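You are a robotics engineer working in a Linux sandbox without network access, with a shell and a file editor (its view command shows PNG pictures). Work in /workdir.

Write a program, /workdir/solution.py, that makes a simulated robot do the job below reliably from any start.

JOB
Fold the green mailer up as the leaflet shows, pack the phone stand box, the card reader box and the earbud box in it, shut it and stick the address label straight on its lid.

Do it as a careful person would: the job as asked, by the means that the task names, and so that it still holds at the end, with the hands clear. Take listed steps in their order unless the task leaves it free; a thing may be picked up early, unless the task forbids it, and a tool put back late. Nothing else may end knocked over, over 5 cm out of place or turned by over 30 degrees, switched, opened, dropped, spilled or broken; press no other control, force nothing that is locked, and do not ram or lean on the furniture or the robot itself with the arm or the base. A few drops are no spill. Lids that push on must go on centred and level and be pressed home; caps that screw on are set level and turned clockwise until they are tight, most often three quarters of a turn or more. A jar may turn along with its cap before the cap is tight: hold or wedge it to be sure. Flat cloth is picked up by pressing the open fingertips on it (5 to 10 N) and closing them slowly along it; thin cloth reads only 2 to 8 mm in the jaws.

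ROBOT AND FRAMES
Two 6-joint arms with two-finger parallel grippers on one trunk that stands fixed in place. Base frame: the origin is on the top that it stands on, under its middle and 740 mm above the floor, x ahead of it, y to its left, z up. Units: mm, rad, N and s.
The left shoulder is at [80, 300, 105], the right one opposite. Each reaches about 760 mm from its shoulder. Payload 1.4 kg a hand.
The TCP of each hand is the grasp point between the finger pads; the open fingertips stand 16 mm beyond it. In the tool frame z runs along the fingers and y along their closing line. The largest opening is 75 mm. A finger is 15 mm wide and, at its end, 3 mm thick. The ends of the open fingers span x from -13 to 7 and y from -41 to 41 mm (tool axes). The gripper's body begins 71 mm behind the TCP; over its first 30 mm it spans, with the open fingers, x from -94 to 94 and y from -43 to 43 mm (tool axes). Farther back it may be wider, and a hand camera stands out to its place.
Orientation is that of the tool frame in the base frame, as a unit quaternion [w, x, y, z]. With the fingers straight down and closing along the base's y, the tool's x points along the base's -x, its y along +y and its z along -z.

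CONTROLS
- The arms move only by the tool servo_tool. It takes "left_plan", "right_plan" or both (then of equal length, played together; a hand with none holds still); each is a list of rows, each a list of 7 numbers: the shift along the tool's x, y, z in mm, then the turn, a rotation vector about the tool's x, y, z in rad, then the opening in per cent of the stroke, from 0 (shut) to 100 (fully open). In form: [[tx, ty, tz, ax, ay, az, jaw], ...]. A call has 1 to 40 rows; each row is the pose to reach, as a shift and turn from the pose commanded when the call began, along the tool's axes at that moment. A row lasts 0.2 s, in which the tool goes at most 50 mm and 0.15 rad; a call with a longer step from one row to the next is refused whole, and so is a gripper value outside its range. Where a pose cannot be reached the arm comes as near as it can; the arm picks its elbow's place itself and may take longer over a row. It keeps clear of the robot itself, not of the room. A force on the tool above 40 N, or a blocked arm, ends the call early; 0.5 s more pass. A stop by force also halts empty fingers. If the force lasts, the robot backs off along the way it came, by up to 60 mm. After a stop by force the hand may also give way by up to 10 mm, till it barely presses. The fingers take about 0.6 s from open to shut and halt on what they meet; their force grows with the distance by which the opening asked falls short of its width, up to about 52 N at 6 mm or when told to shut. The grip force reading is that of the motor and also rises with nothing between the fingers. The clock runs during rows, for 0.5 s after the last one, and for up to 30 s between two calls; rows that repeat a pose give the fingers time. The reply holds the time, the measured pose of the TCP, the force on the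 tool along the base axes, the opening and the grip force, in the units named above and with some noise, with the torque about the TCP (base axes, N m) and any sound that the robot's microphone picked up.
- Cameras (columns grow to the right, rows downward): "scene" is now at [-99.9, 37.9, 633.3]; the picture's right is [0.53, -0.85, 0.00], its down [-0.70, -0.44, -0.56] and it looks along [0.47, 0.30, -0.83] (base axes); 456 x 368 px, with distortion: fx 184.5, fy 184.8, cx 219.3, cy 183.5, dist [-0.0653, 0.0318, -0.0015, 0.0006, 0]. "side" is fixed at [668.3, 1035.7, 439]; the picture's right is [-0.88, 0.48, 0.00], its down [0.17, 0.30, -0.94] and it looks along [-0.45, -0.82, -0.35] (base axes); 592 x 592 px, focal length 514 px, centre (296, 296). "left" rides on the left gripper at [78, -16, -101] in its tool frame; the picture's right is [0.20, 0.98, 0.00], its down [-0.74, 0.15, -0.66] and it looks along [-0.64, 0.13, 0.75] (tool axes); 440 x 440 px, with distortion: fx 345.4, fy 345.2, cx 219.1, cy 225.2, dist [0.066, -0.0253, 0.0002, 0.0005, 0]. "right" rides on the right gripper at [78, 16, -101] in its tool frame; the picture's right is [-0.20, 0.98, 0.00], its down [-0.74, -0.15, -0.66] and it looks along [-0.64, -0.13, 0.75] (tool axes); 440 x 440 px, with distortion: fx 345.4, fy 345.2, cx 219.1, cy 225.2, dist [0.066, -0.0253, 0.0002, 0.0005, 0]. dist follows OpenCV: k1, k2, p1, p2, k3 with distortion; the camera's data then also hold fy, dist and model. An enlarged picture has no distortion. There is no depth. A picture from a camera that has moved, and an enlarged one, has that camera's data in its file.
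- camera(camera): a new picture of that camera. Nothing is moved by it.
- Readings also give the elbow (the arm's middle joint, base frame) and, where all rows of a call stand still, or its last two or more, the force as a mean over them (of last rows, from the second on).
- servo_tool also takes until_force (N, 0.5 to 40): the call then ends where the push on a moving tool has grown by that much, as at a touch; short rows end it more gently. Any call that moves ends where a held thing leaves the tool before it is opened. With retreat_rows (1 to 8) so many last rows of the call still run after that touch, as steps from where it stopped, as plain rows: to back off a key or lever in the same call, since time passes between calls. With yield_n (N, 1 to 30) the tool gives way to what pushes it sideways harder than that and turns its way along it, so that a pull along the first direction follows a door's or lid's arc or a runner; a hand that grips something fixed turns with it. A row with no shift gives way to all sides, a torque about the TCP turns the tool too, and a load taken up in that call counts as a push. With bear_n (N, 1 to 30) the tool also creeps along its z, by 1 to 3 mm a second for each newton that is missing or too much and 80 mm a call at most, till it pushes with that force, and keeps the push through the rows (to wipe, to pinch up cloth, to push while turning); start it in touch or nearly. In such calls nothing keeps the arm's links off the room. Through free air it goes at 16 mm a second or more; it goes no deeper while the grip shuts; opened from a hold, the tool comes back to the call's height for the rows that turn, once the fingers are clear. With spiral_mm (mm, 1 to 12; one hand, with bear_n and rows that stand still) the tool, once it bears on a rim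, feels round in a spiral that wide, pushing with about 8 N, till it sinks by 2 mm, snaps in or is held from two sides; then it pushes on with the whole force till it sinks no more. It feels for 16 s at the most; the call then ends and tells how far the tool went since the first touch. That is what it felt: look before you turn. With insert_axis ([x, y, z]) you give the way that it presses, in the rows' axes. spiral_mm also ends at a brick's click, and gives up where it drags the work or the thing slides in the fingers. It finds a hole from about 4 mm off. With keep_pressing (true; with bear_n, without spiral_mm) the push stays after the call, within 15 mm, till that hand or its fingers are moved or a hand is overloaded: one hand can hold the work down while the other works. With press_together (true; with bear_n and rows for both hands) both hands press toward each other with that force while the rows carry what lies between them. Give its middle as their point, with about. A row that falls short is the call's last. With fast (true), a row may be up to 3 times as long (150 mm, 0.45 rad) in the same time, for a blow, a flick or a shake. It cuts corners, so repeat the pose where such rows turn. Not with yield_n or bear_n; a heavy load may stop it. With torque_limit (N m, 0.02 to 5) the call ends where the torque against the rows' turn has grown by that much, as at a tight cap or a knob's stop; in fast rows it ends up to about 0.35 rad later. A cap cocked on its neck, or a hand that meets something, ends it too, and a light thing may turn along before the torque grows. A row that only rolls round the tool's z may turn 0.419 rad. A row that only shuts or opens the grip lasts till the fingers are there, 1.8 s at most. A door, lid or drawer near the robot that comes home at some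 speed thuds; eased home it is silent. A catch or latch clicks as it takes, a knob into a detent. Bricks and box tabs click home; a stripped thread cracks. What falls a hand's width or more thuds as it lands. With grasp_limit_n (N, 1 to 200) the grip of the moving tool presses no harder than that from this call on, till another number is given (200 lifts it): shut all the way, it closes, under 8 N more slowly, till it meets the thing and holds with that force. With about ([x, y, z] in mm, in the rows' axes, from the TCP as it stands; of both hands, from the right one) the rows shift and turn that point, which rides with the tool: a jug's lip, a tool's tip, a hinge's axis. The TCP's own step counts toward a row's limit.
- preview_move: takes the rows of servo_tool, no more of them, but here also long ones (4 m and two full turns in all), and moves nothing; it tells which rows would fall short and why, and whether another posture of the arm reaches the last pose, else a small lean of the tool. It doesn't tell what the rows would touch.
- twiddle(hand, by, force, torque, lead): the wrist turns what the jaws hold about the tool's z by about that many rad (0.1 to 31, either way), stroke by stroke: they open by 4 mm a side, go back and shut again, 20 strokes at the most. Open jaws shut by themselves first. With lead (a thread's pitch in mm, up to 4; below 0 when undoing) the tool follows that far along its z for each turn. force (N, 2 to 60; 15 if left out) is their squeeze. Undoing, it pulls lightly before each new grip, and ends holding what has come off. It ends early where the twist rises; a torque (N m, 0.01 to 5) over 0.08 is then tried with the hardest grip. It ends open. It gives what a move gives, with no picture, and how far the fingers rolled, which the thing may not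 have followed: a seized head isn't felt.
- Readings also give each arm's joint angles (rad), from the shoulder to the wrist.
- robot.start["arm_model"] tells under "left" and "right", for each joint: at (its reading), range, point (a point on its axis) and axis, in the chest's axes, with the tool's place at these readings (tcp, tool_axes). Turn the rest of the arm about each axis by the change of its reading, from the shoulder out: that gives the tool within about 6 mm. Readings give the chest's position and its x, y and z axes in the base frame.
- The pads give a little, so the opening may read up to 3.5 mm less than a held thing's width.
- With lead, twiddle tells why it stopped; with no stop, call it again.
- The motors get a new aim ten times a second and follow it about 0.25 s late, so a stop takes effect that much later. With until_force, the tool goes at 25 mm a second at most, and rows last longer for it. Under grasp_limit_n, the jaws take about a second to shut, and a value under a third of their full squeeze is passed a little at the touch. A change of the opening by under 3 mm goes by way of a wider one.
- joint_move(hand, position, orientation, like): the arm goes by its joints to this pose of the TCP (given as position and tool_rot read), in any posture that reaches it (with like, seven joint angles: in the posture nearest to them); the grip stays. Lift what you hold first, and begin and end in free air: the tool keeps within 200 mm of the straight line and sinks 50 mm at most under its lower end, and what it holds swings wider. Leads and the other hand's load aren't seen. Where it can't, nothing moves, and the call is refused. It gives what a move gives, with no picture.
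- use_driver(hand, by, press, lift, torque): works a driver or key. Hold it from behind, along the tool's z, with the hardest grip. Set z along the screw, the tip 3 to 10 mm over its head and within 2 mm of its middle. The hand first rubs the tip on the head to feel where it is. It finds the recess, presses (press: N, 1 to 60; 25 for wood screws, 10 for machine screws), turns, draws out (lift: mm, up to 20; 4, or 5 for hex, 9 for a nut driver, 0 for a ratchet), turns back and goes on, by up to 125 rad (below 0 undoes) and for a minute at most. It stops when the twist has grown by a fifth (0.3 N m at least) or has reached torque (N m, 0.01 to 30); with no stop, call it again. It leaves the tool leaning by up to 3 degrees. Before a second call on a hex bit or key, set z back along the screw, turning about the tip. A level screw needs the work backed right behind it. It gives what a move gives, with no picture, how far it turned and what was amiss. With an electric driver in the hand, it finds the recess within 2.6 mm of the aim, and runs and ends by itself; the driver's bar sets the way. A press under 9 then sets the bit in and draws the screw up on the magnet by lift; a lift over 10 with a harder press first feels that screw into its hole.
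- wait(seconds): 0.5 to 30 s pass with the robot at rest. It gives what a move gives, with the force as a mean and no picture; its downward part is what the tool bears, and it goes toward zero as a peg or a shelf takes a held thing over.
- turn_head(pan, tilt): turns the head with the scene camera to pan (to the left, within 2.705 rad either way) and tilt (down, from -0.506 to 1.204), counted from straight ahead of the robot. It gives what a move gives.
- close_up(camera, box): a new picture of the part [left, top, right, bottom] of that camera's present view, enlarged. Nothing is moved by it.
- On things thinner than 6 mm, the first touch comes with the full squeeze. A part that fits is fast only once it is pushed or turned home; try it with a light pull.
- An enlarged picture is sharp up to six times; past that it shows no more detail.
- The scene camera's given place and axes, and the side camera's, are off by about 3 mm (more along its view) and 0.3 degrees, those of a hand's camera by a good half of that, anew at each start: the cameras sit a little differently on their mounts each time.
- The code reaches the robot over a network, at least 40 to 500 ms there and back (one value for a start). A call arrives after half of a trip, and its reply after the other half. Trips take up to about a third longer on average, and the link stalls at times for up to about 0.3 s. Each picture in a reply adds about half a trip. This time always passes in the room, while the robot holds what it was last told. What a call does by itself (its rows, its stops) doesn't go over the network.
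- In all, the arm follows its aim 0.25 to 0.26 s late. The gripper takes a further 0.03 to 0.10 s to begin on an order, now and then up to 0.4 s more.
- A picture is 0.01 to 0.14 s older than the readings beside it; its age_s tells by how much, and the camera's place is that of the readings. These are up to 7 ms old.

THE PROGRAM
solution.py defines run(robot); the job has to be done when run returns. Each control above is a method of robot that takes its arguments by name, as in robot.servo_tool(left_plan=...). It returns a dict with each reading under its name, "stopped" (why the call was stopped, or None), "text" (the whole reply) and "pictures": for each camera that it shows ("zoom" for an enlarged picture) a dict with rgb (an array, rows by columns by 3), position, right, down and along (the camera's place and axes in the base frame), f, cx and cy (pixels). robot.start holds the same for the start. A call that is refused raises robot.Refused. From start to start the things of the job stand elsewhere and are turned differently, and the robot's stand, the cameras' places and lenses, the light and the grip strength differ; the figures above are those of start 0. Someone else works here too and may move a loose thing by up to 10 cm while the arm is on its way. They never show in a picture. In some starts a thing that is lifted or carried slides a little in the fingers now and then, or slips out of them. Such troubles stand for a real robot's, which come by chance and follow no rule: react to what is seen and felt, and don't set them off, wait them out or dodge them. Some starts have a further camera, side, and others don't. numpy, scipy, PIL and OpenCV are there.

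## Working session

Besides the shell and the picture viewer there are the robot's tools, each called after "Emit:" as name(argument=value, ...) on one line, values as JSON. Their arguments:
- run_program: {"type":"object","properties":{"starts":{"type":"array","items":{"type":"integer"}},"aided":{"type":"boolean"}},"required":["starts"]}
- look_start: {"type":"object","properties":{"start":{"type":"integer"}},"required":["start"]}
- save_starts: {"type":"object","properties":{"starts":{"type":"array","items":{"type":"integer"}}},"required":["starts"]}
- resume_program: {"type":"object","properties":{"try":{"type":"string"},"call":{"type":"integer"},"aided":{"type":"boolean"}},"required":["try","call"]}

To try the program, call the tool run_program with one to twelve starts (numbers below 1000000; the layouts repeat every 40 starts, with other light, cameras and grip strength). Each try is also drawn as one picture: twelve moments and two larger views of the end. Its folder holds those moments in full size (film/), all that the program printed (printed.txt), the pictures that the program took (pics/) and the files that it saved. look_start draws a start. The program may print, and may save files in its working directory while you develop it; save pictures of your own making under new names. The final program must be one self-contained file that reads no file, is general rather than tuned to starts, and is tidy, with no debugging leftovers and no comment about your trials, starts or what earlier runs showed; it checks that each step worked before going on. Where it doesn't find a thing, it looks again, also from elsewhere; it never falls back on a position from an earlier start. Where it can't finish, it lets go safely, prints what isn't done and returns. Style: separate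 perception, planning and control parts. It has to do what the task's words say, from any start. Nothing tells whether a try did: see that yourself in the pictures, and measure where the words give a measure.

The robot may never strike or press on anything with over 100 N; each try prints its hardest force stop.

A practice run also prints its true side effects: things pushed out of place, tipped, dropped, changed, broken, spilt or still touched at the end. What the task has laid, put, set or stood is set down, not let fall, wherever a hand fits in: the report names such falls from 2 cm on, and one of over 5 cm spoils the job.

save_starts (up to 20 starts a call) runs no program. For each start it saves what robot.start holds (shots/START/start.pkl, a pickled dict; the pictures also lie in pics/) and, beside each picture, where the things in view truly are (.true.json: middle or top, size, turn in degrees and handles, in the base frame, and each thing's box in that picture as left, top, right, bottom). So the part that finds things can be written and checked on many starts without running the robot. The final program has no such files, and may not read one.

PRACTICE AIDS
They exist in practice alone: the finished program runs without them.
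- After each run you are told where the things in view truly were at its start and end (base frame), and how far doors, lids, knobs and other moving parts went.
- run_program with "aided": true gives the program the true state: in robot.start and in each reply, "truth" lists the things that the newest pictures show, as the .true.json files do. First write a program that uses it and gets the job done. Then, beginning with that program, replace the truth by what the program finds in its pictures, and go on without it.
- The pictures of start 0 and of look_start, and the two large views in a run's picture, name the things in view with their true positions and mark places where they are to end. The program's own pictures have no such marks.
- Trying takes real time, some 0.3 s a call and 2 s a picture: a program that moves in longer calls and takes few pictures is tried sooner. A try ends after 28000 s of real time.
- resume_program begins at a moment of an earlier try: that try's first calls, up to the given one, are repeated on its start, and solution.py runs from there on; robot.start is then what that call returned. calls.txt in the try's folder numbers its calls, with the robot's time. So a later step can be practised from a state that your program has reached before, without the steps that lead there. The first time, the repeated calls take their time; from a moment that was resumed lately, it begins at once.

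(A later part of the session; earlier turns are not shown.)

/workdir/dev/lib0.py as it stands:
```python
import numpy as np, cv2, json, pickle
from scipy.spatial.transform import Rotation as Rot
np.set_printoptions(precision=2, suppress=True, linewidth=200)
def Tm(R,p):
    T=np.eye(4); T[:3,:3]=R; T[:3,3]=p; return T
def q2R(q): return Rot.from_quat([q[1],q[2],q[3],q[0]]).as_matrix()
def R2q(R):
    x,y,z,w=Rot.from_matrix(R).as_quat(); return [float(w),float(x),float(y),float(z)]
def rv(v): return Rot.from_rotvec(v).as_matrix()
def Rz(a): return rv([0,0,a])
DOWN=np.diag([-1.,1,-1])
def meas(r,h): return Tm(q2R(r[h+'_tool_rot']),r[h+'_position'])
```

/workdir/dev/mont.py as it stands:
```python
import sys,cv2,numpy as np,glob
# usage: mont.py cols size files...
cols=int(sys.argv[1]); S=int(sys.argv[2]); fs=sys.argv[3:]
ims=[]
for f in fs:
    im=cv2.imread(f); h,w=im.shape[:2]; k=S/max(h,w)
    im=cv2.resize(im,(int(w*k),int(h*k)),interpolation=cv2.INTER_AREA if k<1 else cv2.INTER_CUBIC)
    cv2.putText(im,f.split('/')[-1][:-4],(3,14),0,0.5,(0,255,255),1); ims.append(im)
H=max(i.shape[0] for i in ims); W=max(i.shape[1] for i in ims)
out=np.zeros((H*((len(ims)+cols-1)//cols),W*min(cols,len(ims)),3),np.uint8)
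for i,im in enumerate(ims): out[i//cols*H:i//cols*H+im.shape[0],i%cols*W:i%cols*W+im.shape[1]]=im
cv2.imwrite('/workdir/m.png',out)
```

View /workdir/m.png

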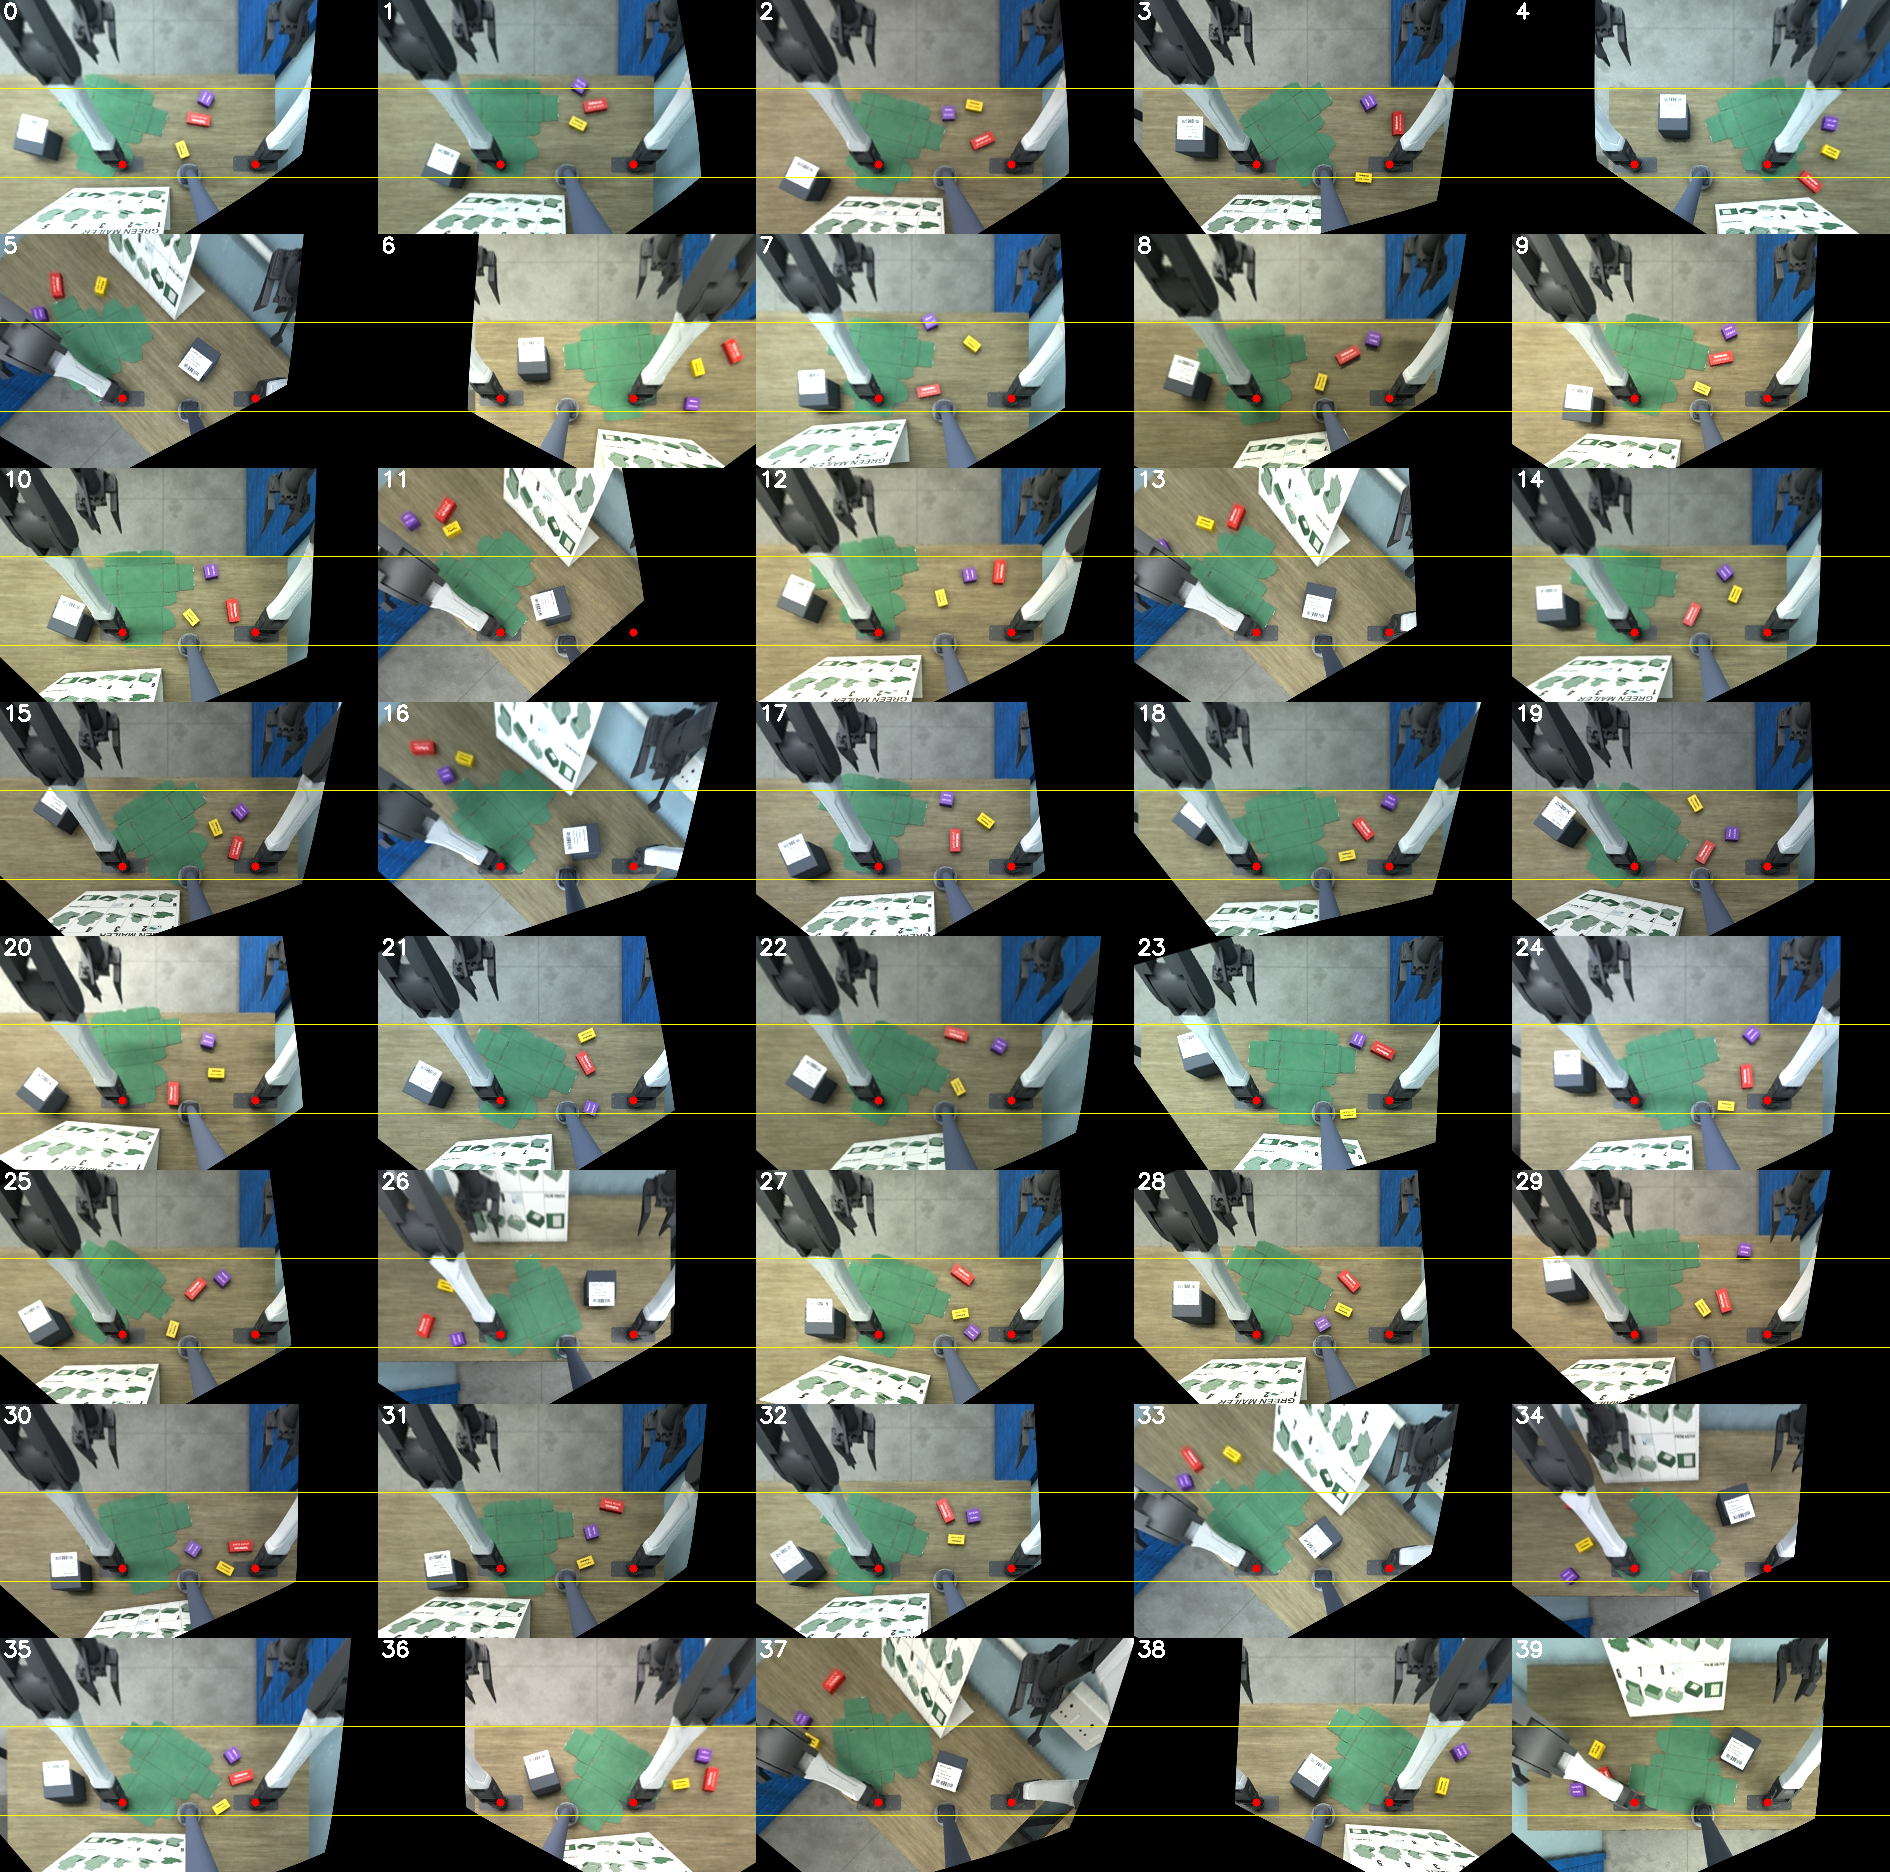

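```bash
cd /workdir
cat >> dev/lib0.py <<'E'
# ---- kinematics
class Kin:
    def __init__(s,m,chest):
        idx=[0,1,3,4,5,6]
        s.q0=np.array(m['at'])[idx]; s.rng=np.array(m['range'])[idx]
        s.pt=np.array(m['point'])[idx]+chest; ax=np.array(m['axis'])[idx]; s.ax=ax/np.linalg.norm(ax,axis=1)[:,None]
        R=Rot.from_matrix(np.array(m['tool_axes']).T).as_matrix(); s.T0=Tm(R,np.array(m['tcp'])+chest)
    def fk(s,q,jac=False):
        R=np.eye(3); t=np.zeros(3); A=[];P=[]
        for i in range(6):
            A.append(R@s.ax[i]); P.append(R@s.pt[i]+t)
            Ri=cv2.Rodrigues(s.ax[i]*(q[i]-s.q0[i]))[0]; t=t+R@(s.pt[i]-Ri@s.pt[i]); R=R@Ri
        T=Tm(R,t)@s.T0
        if not jac: return T
        A=np.array(A);P=np.array(P)
        return T,np.vstack([np.cross(A,T[:3,3]-P).T,A.T]),P
    def ik(s,T,q,n=40):
        q=np.array(q,float); W=np.array([1,1,1,200,200,200.])
        for _ in range(n):
            F,J,_p=s.fk(q,True); e=np.r_[T[:3,3]-F[:3,3],cv2.Rodrigues(T[:3,:3]@F[:3,:3].T)[0].ravel()]*W
            if np.linalg.norm(e)<0.02: break
            J=J*W[:,None]; d=np.linalg.solve(J.T@J+25*np.eye(6),J.T@e); d*=min(1,0.4/np.abs(d).max())
            q=np.clip(q+d,s.rng[:,0],s.rng[:,1])
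        return q,np.linalg.norm(e)
def interp(A,B,t):
    w=Rot.from_matrix(A[:3,:3].T@B[:3,:3]).as_rotvec()
    return Tm(A[:3,:3]@rv(w*t),A[:3,3]*(1-t)+B[:3,3]*t)
def pdist(A,B): return np.linalg.norm(A[:3,3]-B[:3,3]),np.linalg.norm(Rot.from_matrix(A[:3,:3].T@B[:3,:3]).as_rotvec())
def unit(v): v=np.array(v,float); return v/np.linalg.norm(v)
def frame(z,y=None,x=None):
    z=unit(z)
    if y is not None: x=unit(np.cross(y,z)); y=np.cross(z,x)
    else: y=unit(np.cross(z,x)); x=np.cross(y,z)
    return np.c_[x,y,z]
def at(R,P,loc=(0,0,17)): return Tm(R,np.array(P,float)-R@np.array(loc,float))
def app(T,p): return np.array(p,float)@T[:3,:3].T+T[:3,3]
HS=('left','right')
class C:
    def __init__(s,robot):
        s.rb=robot; s.r=robot.start; s.n=0; s.log=[]
        try:
            st=pickle.load(open('/workdir/dev/kin.pkl','rb'))
        except Exception: st=None
        am=robot.start.get('arm_model')
        s.kin={h:Kin(am[h],np.array([0,0,105.])) for h in HS} if am else None
        if 'left_position' not in s.r: s.r=robot.wait(seconds=0.5)
        s.cmd={h:meas(s.r,h) for h in HS}; s.jaw={h:s.r[h+'_gripper_width'] for h in HS}
        s.side=robot.start['pictures'].get('side') or robot.camera(camera='side')['pictures']['side']
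        s.tr={}; s.upd(robot.start)
    def upd(s,r):
        if 'left_position' in r: s.r=r
        for t in r.get('truth',[]) or []: s.tr[t['name'].replace('green mailer ','')]=t
        s.last=[t['name'].replace('green mailer ','') for t in r.get('truth',[]) or []]
        return r
    def T(s,h): return meas(s.r,h)
    def q(s,h): return np.array(s.r[h+'_joint angles'])[[0,1,3,4,5,6]]
    def M(s):
        t=s.tr['green mailer']; return Tm(Rz(np.radians(t['yaw']-90)),[t['centre'][0],t['centre'][1],0])
    def jm(s,h,T):
        s.upd(s.rb.joint_move(hand=h,position=[float(v) for v in T[:3,3]],orientation=R2q(T[:3,:3]))); s.cmd[h]=T.copy()
    def go(s,left=None,right=None,v=30,w=0.14,hold=0,**kw):
        """each: pose | (pose,jaw) | list of these (equal length for both hands)"""
        P={}
        for h,p in (('left',left),('right',right)):
            if p is None: continue
            if not isinstance(p,list): p=[p]
            j=s.jaw[h]; L=[]; last=s.cmd[h]
            for e in p:
                if isinstance(e,tuple): e,j=e
                if e is None: e=last
                last=e; L.append((e,j))
            P[h]=L
        n=max(len(L) for L in P.values())
        for h in P: P[h]=[(s.cmd[h],s.jaw[h])]+P[h]+[P[h][-1]]*(n-len(P[h]))
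        rows={h:[] for h in P}
        for i in range(n):
            k=1
            for h in P:
                d,a=pdist(P[h][i][0],P[h][i+1][0]); k=max(k,int(np.ceil(d/v)),int(np.ceil(a/w)))
            for h in P:
                for t in np.arange(1,k+1)/k: rows[h].append((interp(P[h][i][0],P[h][i+1][0],t),P[h][i][1]*(1-t)+P[h][i+1][1]*t))
        for h in P: rows[h]+=[rows[h][-1]]*hold
        N=len(rows[h])
        for a in range(0,N,40):
            args={}
            for h in P:
                I=np.linalg.inv(s.cmd[h]); pl=[]
                for T,j in rows[h][a:a+40]:
                    D=I@T; pl.append([float(x) for x in np.r_[D[:3,3],Rot.from_matrix(D[:3,:3]).as_rotvec(),np.clip(j/75*100,0,100)]])
                args[h+'_plan']=pl
            r=s.upd(s.rb.servo_tool(**args,**kw))
            for h in P: s.cmd[h],s.jaw[h]=rows[h][a:a+40][-1]
            if r['stopped']:
                print('STOP',r['stopped'])
                for h in P: s.cmd[h]=s.T(h)
                break
        return s.r
    def settle(s,h,T,n=3,tol=1.0):
        for _ in range(n):
            m=s.T(h); d,a=pdist(m,T)
            if d<tol and a<0.02: break
            c=s.cmd[h]; s.go(**{h:Tm(T[:3,:3]@m[:3,:3].T@c[:3,:3],c[:3,3]+0.8*(T[:3,3]-m[:3,3]))})
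    def snap(s,P,half=100,cam='side',tag=''):
        c=s.side if cam=='side' else s.rb.camera(camera=cam)['pictures'][cam]
        d=np.array(P)-c['position']; z=d@c['along']; u=c['cx']+c['f']*(d@c['right'])/z; v=c['cy']+c['f']*(d@c['down'])/z; k=c['f']*half/z
        r=s.upd(s.rb.close_up(camera=cam,box=[int(u-k),int(v-k),int(u+k),int(v+k)])); s.save(r['pictures']['zoom'],tag); return r['pictures']['zoom']
    def cam(s,cam,tag=''):
        p=s.upd(s.rb.camera(camera=cam))['pictures'][cam]; s.save(p,tag); return p
    def save(s,p,tag):
        s.n+=1; cv2.imwrite('s%02d_%s.png'%(s.n,tag),(255*(p['rgb'][:,:,::-1]/255.)**0.7).astype(np.uint8))
    def st(s,tag,hs=HS,parts=()):
        o='%s t%.0f'%(tag,s.r['time_s']); I=np.linalg.inv(s.M())
        for h in hs: o+=' %s tip%s cmd%s F%s w%.1f'%(h[0],np.round(app(I@s.T(h),[0,0,17]),1),np.round(app(I@s.cmd[h],[0,0,17]),0),np.round(s.r[h+'_force'],0),s.r[h+'_gripper_width'])
        m=s.tr['green mailer']; o+=' M%s y%d t%d'%([int(x) for x in m['centre']],m['yaw'],m['tilt'])
        o+=' '+' '.join('%s=%d'%(''.join(w[0] for w in k.split()) if ' ' in k else k,t['now']) for k,t in s.tr.items() if 'now' in t and abs(t['now'])>0.6 and k in s.last)
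        print(o)
E
cat > dev/e.py <<'E'
def run(robot):
    c=C(robot); M=c.M(); X,Y,Z=M[:3,:3].T
    p=lambda *a: app(M,a)
    Rr=frame([0.0,0.25,-1],x=[-1,-0.8,0])
    th=np.radians(25); Rl=frame(-Z*np.cos(th)-Y*np.sin(th),y=Y)
    c.go(left=(at(Rl,p(0,262,30)),0),right=(at(Rr,p(0,-40,30)),0)); c.st('above')
    for z in [10,5,0,-4,-8]:
        c.go(left=at(Rl,p(0,262,z)),right=at(Rr,p(0,-40,z))); c.st('z%d'%z)
    c.go(left=at(Rl,p(0,262,-1)))
    c.snap(p(0,220,30),70)
    for y in [250,244,240,236,232]:
        c.go(left=at(Rl,p(0,y,-1))); c.st('y%d'%y,['left'])
    c.snap(p(0,220,30),70)
    for a in [3,6,10,20,30,45]:
        a=np.radians(a); c.go(left=at(Rl,p(0,103+129*np.cos(a),-1+129*np.sin(a))),v=5); c.snap(p(0,190,50),100); c.st('a',['left'])
E
cat > dev/b.sh <<'E'
cd /workdir; cat dev/lib0.py dev/e.py > solution.py; python3 -m py_compile solution.py
E
sh dev/b.sh
```

```text
(no output)
```

Emit:
run_program(starts=[23], aided=true)

```text
start 23: the program ran to its end; ended at 23 s after 26 calls; force stops 0; side effects: order is still touched; picture: runs/007_start23/film.png
truly, at the start (base frame, mm): green mailer middle [259.0, 95.0, 2.0], turned 86.0 degrees; phone stand box middle [284.0, -264.0, 9.0], turned 64.0 degrees; green mailer inside top [255.0, 95.0, 3.0], turned 86.0 degrees; card reader box middle [3.0, -109.0, 9.0], turned 95.0 degrees; earbud box middle [328.0, -152.0, 10.0], turned -24.0 degrees; address label middle [266.0, 519.0, 75.0], turned 106.0 degrees; green mailer right front ear middle [360.0, 216.0, 2.0], turned to -0.0 degrees (shut 90.0, open 0.0); green mailer right inner wall middle [272.0, 301.0, 2.0], turned to 0.0 degrees (shut 90.0, open 0.0); green mailer right wall top middle [270.0, 266.0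, 2.0], turned to 0.0 degrees (shut 90.0, open 0.0); green mailer right outer wall middle [268.0, 230.0, 2.0], turned to 0.0 degrees (shut 90.0, open 0.0); green mailer front wall middle [352.0, 89.0, 2.0], turned to 0.0 degrees (shut 90.0, open 0.0); green mailer right back ear middle [175.0, 228.0, 2.0], turned to 0.0 degrees (shut 90.0, open 0.0); green mailer left inner wall middle [246.0, -112.0, 2.0], turned to 0.0 degrees (shut 90.0, open 0.0); label feeder middle [230.0, 509.0, 38.0], turned 106.0 degrees; green mailer left front ear middle [343.0, -38.0, 2.0], turned to -0.0 degrees (shut 90.0, open 0.0); green mailer left wall top middle [248.0, -77.0, 2.0], turned to 0.0 degrees (shut 90.0, open 0.0)
truly, at the end (base frame, mm): green mailer middle [259.0, 95.0, 2.0], turned 86.0 degrees; phone stand box middle [284.0, -264.0, 9.0], turned 64.0 degrees; green mailer inside top [255.0, 95.0, 3.0], turned 86.0 degrees; card reader box middle [3.0, -109.0, 9.0], turned 95.0 degrees; earbud box middle [328.0, -152.0, 10.0], turned -24.0 degrees; address label middle [266.0, 519.0, 75.0], turned 106.0 degrees; green mailer back wall middle [165.0, 101.0, 2.0], turned to 0.0 degrees (shut 90.0, open 0.0); green mailer right inner wall middle [272.0, 302.0, 2.0], turned to -0.0 degrees (shut 90.0, open 0.0); green mailer left outer wall middle [250.0, -41.0, 2.0], turned to 0.0 degrees (shut 90.0, open 0.0); green mailer front wall middle [352.0, 89.0, 2.0], turned to 0.0 degrees (shut 90.0, open 0.0); green mailer right wall top middle [270.0, 266.0, 2.0], turned to -0.1 degrees (shut 90.0, open 0.0); green mailer right outer wall middle [268.0, 231.0, 2.0], turned to 0.1 degrees (shut 90.0, open 0.0); green mailer left back ear middle [158.0, -26.0, 2.0], turned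 to 0.0 degrees (shut 90.0, open 0.0); green mailer left front ear middle [343.0, -38.0, 2.0], turned to 0.0 degrees (shut 90.0, open 0.0); green mailer left wall top middle [248.0, -77.0, 2.0], turned to -0.0 degrees (shut 90.0, open 0.0); green mailer right front ear middle [360.0, 216.0, 2.0], turned to 0.0 degrees (shut 90.0, open 0.0)
truly, parts that move: green mailer right front ear turns from 90 (shut) to 0 (open) degrees: -0 at the start, -0 to -0 on the way, 0 at the end; green mailer right inner wall turns from 90 (shut) to 0 (open) degrees: 0 at the start, 0 to 0 on the way, -0 at the end; green mailer right wall top turns from 90 (shut) to 0 (open) degrees: 0 at the start, -0.1 to 0 on the way, -0.1 at the end; green mailer right outer wall turns from 90 (shut) to 0 (open) degrees: 0 at the start, 0 to 0.1 on the way, 0.1 at the end; green mailer front wall turns from 90 (shut) to 0 (open) degrees: 0 at the start, 0 to 0 on the way, 0 at the end; green mailer right back ear turns from 90 (shut) to 0 (open) degrees: 0 at the start, 0 to 0 on the way, 0 at the end; green mailer left inner wall turns from 90 (shut) to 0 (open) degrees: 0 at the start, 0 to 0 on the way, 0 at the end; green mailer left front ear turns from 90 (shut) to 0 (open) degrees: -0 at the start, -0 to -0 on the way, 0 at the end
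above t3 l tip[ -2.9 262.2  30.1] cmd[  0. 262.  30.] F[2. 1. 1.] w0.0 r tip[ -0.6 -44.4  30.3] cmd[ -0. -40.  30.] F[-3. -5.  0.] w0.0 M[259, 95, 2] y86 t0 
z10 t4 l tip[ -3.2 261.1  12.3] cmd[  0. 262.  10.] F[-1.  0.  2.] w0.0 r tip[ -1.3 -44.   12.3] cmd[ -0. -40.  10.] F[-1. -0.  2.] w0.0 M[259, 95, 2] y86 t0 
z5 t5 l tip[ -2.3 261.6   6.4] cmd[  0. 262.   5.] F[-0. -1.  2.] w0.0 r tip[  0.6 -41.9   6.9] cmd[ -0. -40.   5.] F[-1.  1.  3.] w0.0 M[259, 95, 2] y86 t0 
z0 t6 l tip[ -2.4 261.4   1.9] cmd[  0. 262.  -0.] F[ 0. -0.  2.] w0.0 r tip[ -0.6 -41.6   3.2] cmd[ -0. -40.   0.] F[2. 2. 7.] w0.0 M[259, 95, 2] y86 t0 
z-4 t6 l tip[ -1.4 261.9  -2.2] cmd[  0. 262.  -4.] F[-0. -0.  2.] w0.0 r tip[ -1.5 -41.2   2.5] cmd[ -0. -40.  -4.] F[ 2.  0. 14.] w0.0 M[259, 95, 2] y86 t0 
z-8 t7 l tip[ -1.6 261.1  -3.7] cmd[  0. 262.  -8.] F[ 2.  3. 12.] w0.0 r tip[ -1.7 -41.    1.7] cmd[ -0. -40.  -8.] F[ 2. -1. 19.] w0.0 M[259, 95, 2] y86 t0 
y250 t9 l tip[ -3.1 251.3  -1. ] cmd[  0. 250.  -1.] F[ 4.  3. -1.] w0.0 M[259, 95, 2] y86 t0 
y244 t10 l tip[ -3.4 244.7  -1.4] cmd[  0. 244.  -1.] F[ 4.  3. -1.] w0.0 M[259, 95, 2] y86 t0 
y240 t11 l tip[ -0.6 243.7  -2.4] cmd[ -0. 240.  -1.] F[ 4.  5. -1.] w0.0 M[259, 95, 2] y86 t0 
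y236 t12 l tip[ -0.2 242.9  -2.5] cmd[  0. 236.  -1.] F[2. 7. 2.] w0.0 M[259, 95, 2] y86 t0 
y232 t12 l tip[ -0.2 242.7  -2.5] cmd[  0. 232.  -1.] F[3. 9. 6.] w0.0 M[259, 95, 2] y86 t0 
a t14 l tip[  0.6 237.4   2. ] cmd[  0. 232.   6.] F[ 1.  1. -3.] w0.0 M[259, 95, 2] y86 t0 
a t15 l tip[ -0.3 233.8  10.3] cmd[  0. 231.  12.] F[ 0.  1. -3.] w0.0 M[259, 95, 2] y86 t0 
a t16 l tip[ -0.1 232.4  18.9] cmd[  0. 230.  21.] F[ 0.  1. -3.] w0.0 M[259, 95, 2] y86 t0 
a t18 l tip[  0.5 226.5  40.3] cmd[  0. 224.  43.] F[-1.  0. -3.] w0.0 M[259, 95, 2] y86 t0 
a t20 l tip[  0.3 217.3  60.9] cmd[  0. 215.  63.] F[-1.  1. -3.] w0.0 M[259, 95, 2] y86 t0 
a t22 l tip[  0.9 197.   87.7] cmd[  0. 194.  90.] F[-1.  1. -3.] w0.0 M[259, 95, 2] y86 t0
```

```bash
cd /workdir; cat > dev/m.sh <<'E'
# m.sh cols size glob  (newest run)
R=$(ls -d /workdir/runs/* | tail -1); python3 /workdir/dev/mont.py $1 $2 $R/${3:-s[0-9]*.png}
E
sh dev/m.sh 4 450 's0[1-4]*.png'
```

```text
(no output)
```

View /workdir/m.png

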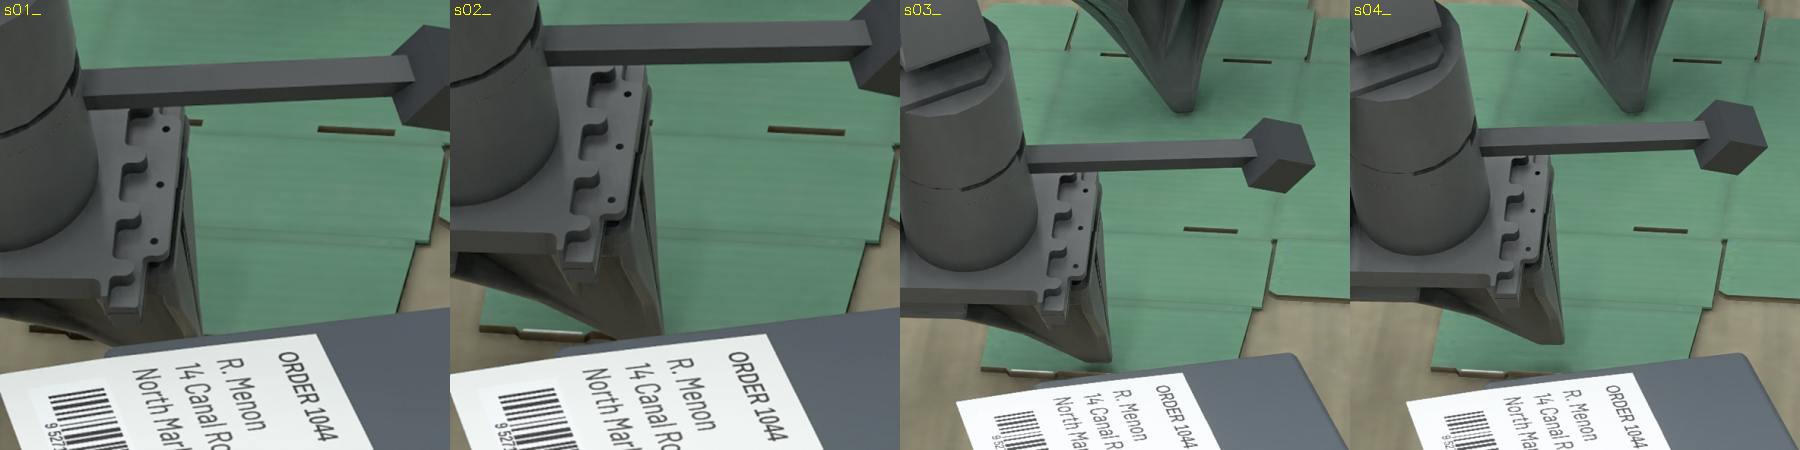

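```bash
cd /workdir; cat > dev/e.py <<'E'
def run(robot):
    c=C(robot); M=c.M(); X,Y,Z=M[:3,:3].T
    p=lambda *a: app(M,a)
    Rr=frame([0.0,0.25,-1],x=[-1,-0.8,0])
    c.go(right=(at(Rr,p(0,-40,30)),0)); c.go(right=at(Rr,p(0,-40,-4)))
    c.snap(p(0,200,0),60)
    for th,jaw,push in [(0,75,6),(12,75,6),(25,75,6),(40,75,6),(55,40,6),(0,0,6),(-15,0,6),(12,75,12),(25,75,12),(25,75,3)]:
        t=np.radians(th); R=frame(-Z*np.cos(t)-Y*np.sin(t),y=Y)
        if th==0 and jaw: R=frame(-Z*np.cos(.06)-Y*np.sin(.06),y=Y)
        loc=(0,jaw/2 if jaw else -3,17)
        c.go(left=(at(R,p(0,250,40),loc),jaw)); c.go(left=at(R,p(0,250,-4),loc),v=10)
        z0=app(np.linalg.inv(M)@c.T('left'),loc)[2]
        c.go(left=at(R,p(0,240-push,-4),loc),v=4)
        y0=app(np.linalg.inv(M)@c.T('left'),loc)
        o=[]
        for z in [0,4,8,14]:
            c.go(left=at(R,p(0,240-push,z),loc),v=2); o.append((np.round(app(np.linalg.inv(M)@c.T('left'),loc)[1:],1).tolist(),c.tr['right inner wall']['now'],c.tr['right outer wall']['now']))
        print(th,jaw,push,'%.1f'%z0,y0,o)
        c.go(left=at(R,p(0,255,20),loc))
E
sh dev/b.sh
```

```text
(no output)
```

Emit:
run_program(starts=[23], aided=true)

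```text
start 23: the program ran to its end; ended at 99 s after 83 calls; force stops 0; side effects: order is still touched; picture: runs/008_start23/film.png
truly, at the start (base frame, mm): green mailer middle [259.0, 95.0, 2.0], turned 86.0 degrees; phone stand box middle [284.0, -264.0, 9.0], turned 64.0 degrees; green mailer inside top [255.0, 95.0, 3.0], turned 86.0 degrees; card reader box middle [3.0, -109.0, 9.0], turned 95.0 degrees; earbud box middle [328.0, -152.0, 10.0], turned -24.0 degrees; address label middle [266.0, 519.0, 75.0], turned 106.0 degrees; green mailer right front ear middle [360.0, 216.0, 2.0], turned to -0.0 degrees (shut 90.0, open 0.0); green mailer right inner wall middle [272.0, 301.0, 2.0], turned to 0.0 degrees (shut 90.0, open 0.0); green mailer right wall top middle [270.0, 266.0, 2.0], turned to 0.0 degrees (shut 90.0, open 0.0); green mailer right outer wall middle [268.0, 230.0, 2.0], turned to 0.0 degrees (shut 90.0, open 0.0); green mailer front wall middle [352.0, 89.0, 2.0], turned to 0.0 degrees (shut 90.0, open 0.0); green mailer right back ear middle [175.0, 228.0, 2.0], turned to 0.0 degrees (shut 90.0, open 0.0); green mailer left inner wall middle [246.0, -112.0, 2.0], turned to 0.0 degrees (shut 90.0, open 0.0); label feeder middle [230.0, 509.0, 38.0], turned 106.0 degrees; green mailer left front ear middle [343.0, -38.0, 2.0], turned to -0.0 degrees (shut 90.0, open 0.0); green mailer left wall top middle [248.0, -77.0, 2.0], turned to 0.0 degrees (shut 90.0, open 0.0)
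truly, at the end (base frame, mm): green mailer middle [259.0, 95.0, 2.0], turned 86.0 degrees; phone stand box middle [284.0, -264.0, 9.0], turned 64.0 degrees; green mailer inside top [255.0, 96.0, 3.0], turned 86.0 degrees; card reader box middle [3.0, -109.0, 9.0], turned 95.0 degrees; earbud box middle [328.0, -152.0, 10.0], turned -24.0 degrees; address label middle [266.0, 519.0, 75.0], turned 106.0 degrees; green mailer right inner wall middle [273.0, 302.0, 3.0], turned to 1.2 degrees (shut 90.0, open 0.0); green mailer right wall top middle [270.0, 267.0, 2.0], turned to 1.2 degrees (shut 90.0, open 0.0); green mailer back wall middle [165.0, 102.0, 2.0], turned to 0.0 degrees (shut 90.0, open 0.0); green mailer right outer wall middle [268.0, 231.0, 2.0], turned to 0.2 degrees (shut 90.0, open 0.0); green mailer left outer wall middle [250.0, -40.0, 2.0], turned to 0.0 degrees (shut 90.0, open 0.0); green mailer front wall middle [353.0, 89.0, 2.0], turned to 0.0 degrees (shut 90.0, open 0.0); green mailer left back ear middle [158.0, -26.0, 2.0], turned to 0.0 degrees (shut 90.0, open 0.0); green mailer left wall top middle [248.0, -76.0, 2.0], turned to -0.0 degrees (shut 90.0, open 0.0); green mailer right front ear middle [360.0, 216.0, 2.0], turned to 0.0 degrees (shut 90.0, open 0.0); green mailer left front ear middle [343.0, -38.0, 2.0], turned to 0.0 degrees (shut 90.0, open 0.0)
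truly, parts that move: green mailer right front ear turns from 90 (shut) to 0 (open) degrees: -0 at the start, -0 to -0 on the way, 0 at the end; green mailer right inner wall turns from 90 (shut) to 0 (open) degrees: 0 at the start, 0 to 2 on the way, 1.2 at the end; green mailer right wall top turns from 90 (shut) to 0 (open) degrees: 0 at the start, 0 to 2.4 on the way, 1.2 at the end; green mailer right outer wall turns from 90 (shut) to 0 (open) degrees: 0 at the start, 0 to 5 on the way, 0.2 at the end; green mailer front wall turns from 90 (shut) to 0 (open) degrees: 0 at the start, 0 to 0 on the way, 0 at the end; green mailer right back ear turns from 90 (shut) to 0 (open) degrees: 0 at the start, 0 to 0 on the way, 0 at the end; green mailer left inner wall turns from 90 (shut) to 0 (open) degrees: 0 at the start, 0 to 0 on the way, -0 at the end; green mailer left front ear turns from 90 (shut) to 0 (open) degrees: -0 at the start, -0 to -0 on the way, 0 at the end
0 75 6 -1.3 [ -3.25 243.19  -0.92] [([237.4, -0.5], 0.0, 0.0), ([237.5, 2.9], 0.0, 1.4), ([236.8, 7.3], 0.5, 0.6), ([235.7, 12.4], 0.5, 0.6)]
12 75 6 -1.3 [ -3.48 247.4   -1.34] [([240.6, -0.3], 0.5, 0.6), ([238.4, 2.6], 0.5, 1.8), ([238.3, 6.2], 0.9, 2.9), ([238.5, 12.3], 1.8, 4.6)]
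25 75 6 -1.2 [ -2.93 247.55  -1.59] [([247.8, -1.0], 1.1, 0.0), ([240.4, 1.3], 1.1, 0.4), ([240.4, 4.5], 1.1, 1.9), ([239.8, 10.5], 1.5, 3.9)]
40 75 6 -2.3 [ -4.25 246.04  -3.75] [([241.7, -2.1], 1.2, 0.0), ([239.3, 0.1], 1.0, 2.2), ([239.3, 3.6], 1.1, 3.3), ([238.5, 9.6], 2.0, 5.0)]
55 40 6 -2.3 [ -3.77 239.77  -5.21] [([240.8, -4.4], 0.9, 0.0), ([241.2, -3.8], 0.9, 0.0), ([241.1, -2.3], 0.9, 0.6), ([240.9, 3.5], 1.1, 2.7)]
0 0 6 -1.9 [ -3.92 244.54  -1.78] [([243.6, -1.1], 1.2, 0.0), ([239.1, 1.1], 1.2, 0.8), ([238.8, 4.7], 1.2, 2.2), ([238.0, 11.2], 1.9, 4.2)]
-15 0 6 -1.5 [ -3.8  241.89  -1.77] [([239.6, -1.3], 1.1, 0.0), ([238.0, 2.6], 1.1, 1.4), ([234.9, 5.0], 1.0, 0.1), ([234.6, 10.8], 1.0, 0.1)]
12 75 12 -1.6 [ -3.48 245.88  -1.62] [([244.0, -0.8], 1.0, 0.1), ([237.8, 0.9], 1.0, 0.6), ([237.3, 4.7], 1.0, 2.3), ([237.3, 11.2], 1.9, 4.0)]
25 75 12 -1.9 [ -4.29 245.1   -2.52] [([245.5, -1.2], 1.1, 0.0), ([239.5, -0.1], 1.1, 0.1), ([239.8, 3.2], 1.1, 1.3), ([239.1, 8.9], 1.4, 3.3)]
25 75 3 -1.7 [ -4.66 247.77  -1.98] [([247.6, -1.5], 1.1, 0.0), ([240.7, 0.6], 1.1, 0.3), ([240.6, 3.8], 1.1, 1.5), ([240.6, 9.9], 1.2, 2.9)]
```

```bash
cd /workdir
cat > dev/e.py <<'E'
def run(robot):
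    c=C(robot); M=c.M(); X,Y,Z=M[:3,:3].T
    p=lambda *a: app(M,a)
    Rr=frame([0.0,0.45,-1],x=[-1,-0.8,0])
    c.go(right=(at(Rr,p(0,-60,30)),0)); c.go(right=at(Rr,p(0,-60,-4)))
    c.snap(p(0,200,0),60)
    A=lambda: [c.tr[k]['now'] for k in ('right outer wall','right wall top','right inner wall')]
    t=np.radians(30); R=frame(-Z*np.cos(t)-Y*np.sin(t),y=Y); loc=(0,37.5,17)
    c.go(left=(at(R,p(0,250,40),loc),75)); c.go(left=at(R,p(0,250,-3),loc),v=10)
    c.go(left=at(R,p(0,234,-3),loc),v=4)
    for a in np.radians([4,8,12,16,20,25]):
        c.go(left=at(R,p(0,103+131*np.cos(a)-a*12,-3+131*np.sin(a)),loc),v=3); c.st('a',['left']); print(A())
    c.snap(p(0,190,50),100)
    c.go(left=at(R,p(0,250,50),loc)); print('rel',A())
    c.upd(robot.wait(seconds=5)); print('5s',A()); c.snap(p(0,190,50),100)
E
sh dev/b.sh
```

```text
(no output)
```

Emit:
run_program(starts=[23], aided=true)

```text
start 23: the program ran to its end; ended at 25 s after 16 calls; force stops 0; side effects: order is still touched; picture: runs/009_start23/film.png
truly, at the start (base frame, mm): green mailer middle [259.0, 95.0, 2.0], turned 86.0 degrees; phone stand box middle [284.0, -264.0, 9.0], turned 64.0 degrees; green mailer inside top [255.0, 95.0, 3.0], turned 86.0 degrees; card reader box middle [3.0, -109.0, 9.0], turned 95.0 degrees; earbud box middle [328.0, -152.0, 10.0], turned -24.0 degrees; address label middle [266.0, 519.0, 75.0], turned 106.0 degrees; green mailer right front ear middle [360.0, 216.0, 2.0], turned to -0.0 degrees (shut 90.0, open 0.0); green mailer right inner wall middle [272.0, 301.0, 2.0], turned to 0.0 degrees (shut 90.0, open 0.0); green mailer right wall top middle [270.0, 266.0, 2.0], turned to 0.0 degrees (shut 90.0, open 0.0); green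 mailer right outer wall middle [268.0, 230.0, 2.0], turned to 0.0 degrees (shut 90.0, open 0.0); green mailer front wall middle [352.0, 89.0, 2.0], turned to 0.0 degrees (shut 90.0, open 0.0); green mailer right back ear middle [175.0, 228.0, 2.0], turned to 0.0 degrees (shut 90.0, open 0.0); green mailer left inner wall middle [246.0, -112.0, 2.0], turned to 0.0 degrees (shut 90.0, open 0.0); label feeder middle [230.0, 509.0, 38.0], turned 106.0 degrees; green mailer left front ear middle [343.0, -38.0, 2.0], turned to -0.0 degrees (shut 90.0, open 0.0); green mailer left wall top middle [248.0, -77.0, 2.0], turned to 0.0 degrees (shut 90.0, open 0.0)
truly, at the end (base frame, mm): green mailer middle [259.0, 95.0, 2.0], turned 86.0 degrees; phone stand box middle [284.0, -264.0, 9.0], turned 64.0 degrees; green mailer inside top [255.0, 96.0, 3.0], turned 86.0 degrees; card reader box middle [3.0, -109.0, 9.0], turned 95.0 degrees; earbud box middle [328.0, -152.0, 10.0], turned -24.0 degrees; address label middle [266.0, 519.0, 75.0], turned 106.0 degrees; green mailer left outer wall middle [250.0, -40.0, 2.0], turned to 0.0 degrees (shut 90.0, open 0.0); green mailer right inner wall middle [272.0, 302.0, 2.0], turned to -0.0 degrees (shut 90.0, open 0.0); green mailer right wall top middle [270.0, 267.0, 2.0], turned to -0.0 degrees (shut 90.0, open 0.0); green mailer back wall middle [165.0, 102.0, 2.0], turned to 0.0 degrees (shut 90.0, open 0.0); green mailer left back ear middle [158.0, -26.0, 2.0], turned to 0.0 degrees (shut 90.0, open 0.0); green mailer left wall top middle [248.0, -76.0, 2.0], turned to -0.0 degrees (shut 90.0, open 0.0); green mailer right outer wall middle [268.0, 231.0, 2.0], turned to 0.0 degrees (shut 90.0, open 0.0); green mailer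 front wall middle [352.0, 89.0, 2.0], turned to 0.0 degrees (shut 90.0, open 0.0); green mailer left front ear middle [343.0, -38.0, 2.0], turned to 0.0 degrees (shut 90.0, open 0.0); green mailer left inner wall middle [245.0, -111.0, 2.0], turned to -0.0 degrees (shut 90.0, open 0.0)
truly, parts that move: green mailer right front ear turns from 90 (shut) to 0 (open) degrees: -0 at the start, -0 to -0 on the way, -0 at the end; green mailer right inner wall turns from 90 (shut) to 0 (open) degrees: 0 at the start, 0 to 0 on the way, -0 at the end; green mailer right wall top turns from 90 (shut) to 0 (open) degrees: 0 at the start, 0 to 0 on the way, -0 at the end; green mailer right outer wall turns from 90 (shut) to 0 (open) degrees: 0 at the start, 0 to 0 on the way, 0 at the end; green mailer front wall turns from 90 (shut) to 0 (open) degrees: 0 at the start, 0 to 0 on the way, 0 at the end; green mailer right back ear turns from 90 (shut) to 0 (open) degrees: 0 at the start, 0 to 0 on the way, 0 at the end; green mailer left inner wall turns from 90 (shut) to 0 (open) degrees: 0 at the start, 0 to 0 on the way, -0 at the end; green mailer left front ear turns from 90 (shut) to 0 (open) degrees: -0 at the start, -0 to -0 on the way, 0 at the end
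a t11 l tip[  0.4 203.4  22. ] cmd[  0. 200.  25.] F[ 1.  1. -3.] w74.8 M[259, 95, 2] y86 t0 
[0.0, -0.0, -0.0]
a t12 l tip[ -0.3 200.3  30.4] cmd[  0. 199.  34.] F[ 1.  1. -2.] w74.8 M[259, 95, 2] y86 t0 
[0.0, -0.0, -0.0]
a t14 l tip[  0.1 198.6  40.4] cmd[  0. 196.  43.] F[ 0.  2. -3.] w74.8 M[259, 95, 2] y86 t0 
[0.0, -0.0, -0.0]
a t15 l tip[ -0.3 195.1  48.6] cmd[  0. 193.  52.] F[-0.  0. -3.] w74.8 M[259, 95, 2] y86 t0 
[0.0, -0.0, -0.0]
a t16 l tip[  0.2 191.5  57.3] cmd[  0. 189.  61.] F[-0.  0. -3.] w74.8 M[259, 95, 2] y86 t0 
[0.0, -0.0, -0.0]
a t18 l tip[  0.5 185.8  67.8] cmd[  0. 184.  71.] F[ 0.  0. -2.] w74.8 M[259, 95, 2] y86 t0 
[0.0, -0.0, -0.0]
rel [0.0, -0.0, -0.0]
5s [0.0, -0.0, -0.0]
```

```bash
cd /workdir; cat > dev/e.py <<'E'
def run(robot):
    c=C(robot); M=c.M(); X,Y,Z=M[:3,:3].T
    p=lambda *a: app(M,a)
    Rr=frame([0.0,0.45,-1],x=[-1,-0.8,0])
    c.go(right=(at(Rr,p(0,-60,30)),0)); c.go(right=at(Rr,p(0,-60,-4)))
    c.snap(p(0,200,0),60)
    A=lambda: [c.tr[k]['now'] for k in ('right outer wall','right wall top','right inner wall')]
    t=np.radians(30); R=frame(-Z*np.cos(t)-Y*np.sin(t),y=Y); loc=(0,37.5,17)
    tip=lambda: np.round(app(np.linalg.inv(M)@c.T('left'),loc),1)
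    for z in [-4,-5,-6]:
        c.go(left=(at(R,p(0,250,40),loc),75)); c.go(left=at(R,p(0,250,z),loc),v=10); print(tip())
        c.go(left=at(R,p(0,232,z),loc),v=4); print(tip())
        for zz in [0,4,10]:
            c.go(left=at(R,p(0,232,zz),loc),v=2); print(tip(),A())
        if A()[0]>1: break
    for a in np.radians([12,20,30]):
        c.go(left=at(R,p(0,103+129*np.cos(a)-a*12,-3+131*np.sin(a)),loc),v=3); print(tip(),A())
    c.snap(p(0,190,50),100)
    c.go(left=at(R,p(0,255,60),loc)); print('rel',A())
    c.upd(robot.wait(seconds=5)); print('5s',A()); c.snap(p(0,190,50),100)
    t=np.radians(50); R=frame(-Z*np.cos(t)-Y*np.sin(t),y=Y)
    if A()[0]<4: return
    for amax in [45,70,90,110,130,150]:
        a0=np.radians(A()[0])
        c.go(left=[(at(R,p(0,265,60)),0),at(R,p(0,265,max(4,137*np.sin(a0)-20))),at(R,p(0,230,max(4,137*np.sin(a0)-20)))])
        pts=[at(R,p(0,103+r*np.cos(a)+5*np.sin(a),r*np.sin(a)-5*np.cos(a))) for a in np.radians(np.linspace(max(20,A()[0]),amax,8)) for r in [max(55,120-(np.degrees(a)-20)*3)]]
        c.go(left=pts,v=10); a1=A(); f=c.r['left_force']
        c.snap(p(0,130,50),130)
        c.go(left=pts[::-1][:6]+[at(R,p(0,265,15))],v=15); a2=A(); c.upd(robot.wait(seconds=10)); print(amax,a1,f,a2,A())
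E
sh dev/b.sh
```

```text
(no output)
```

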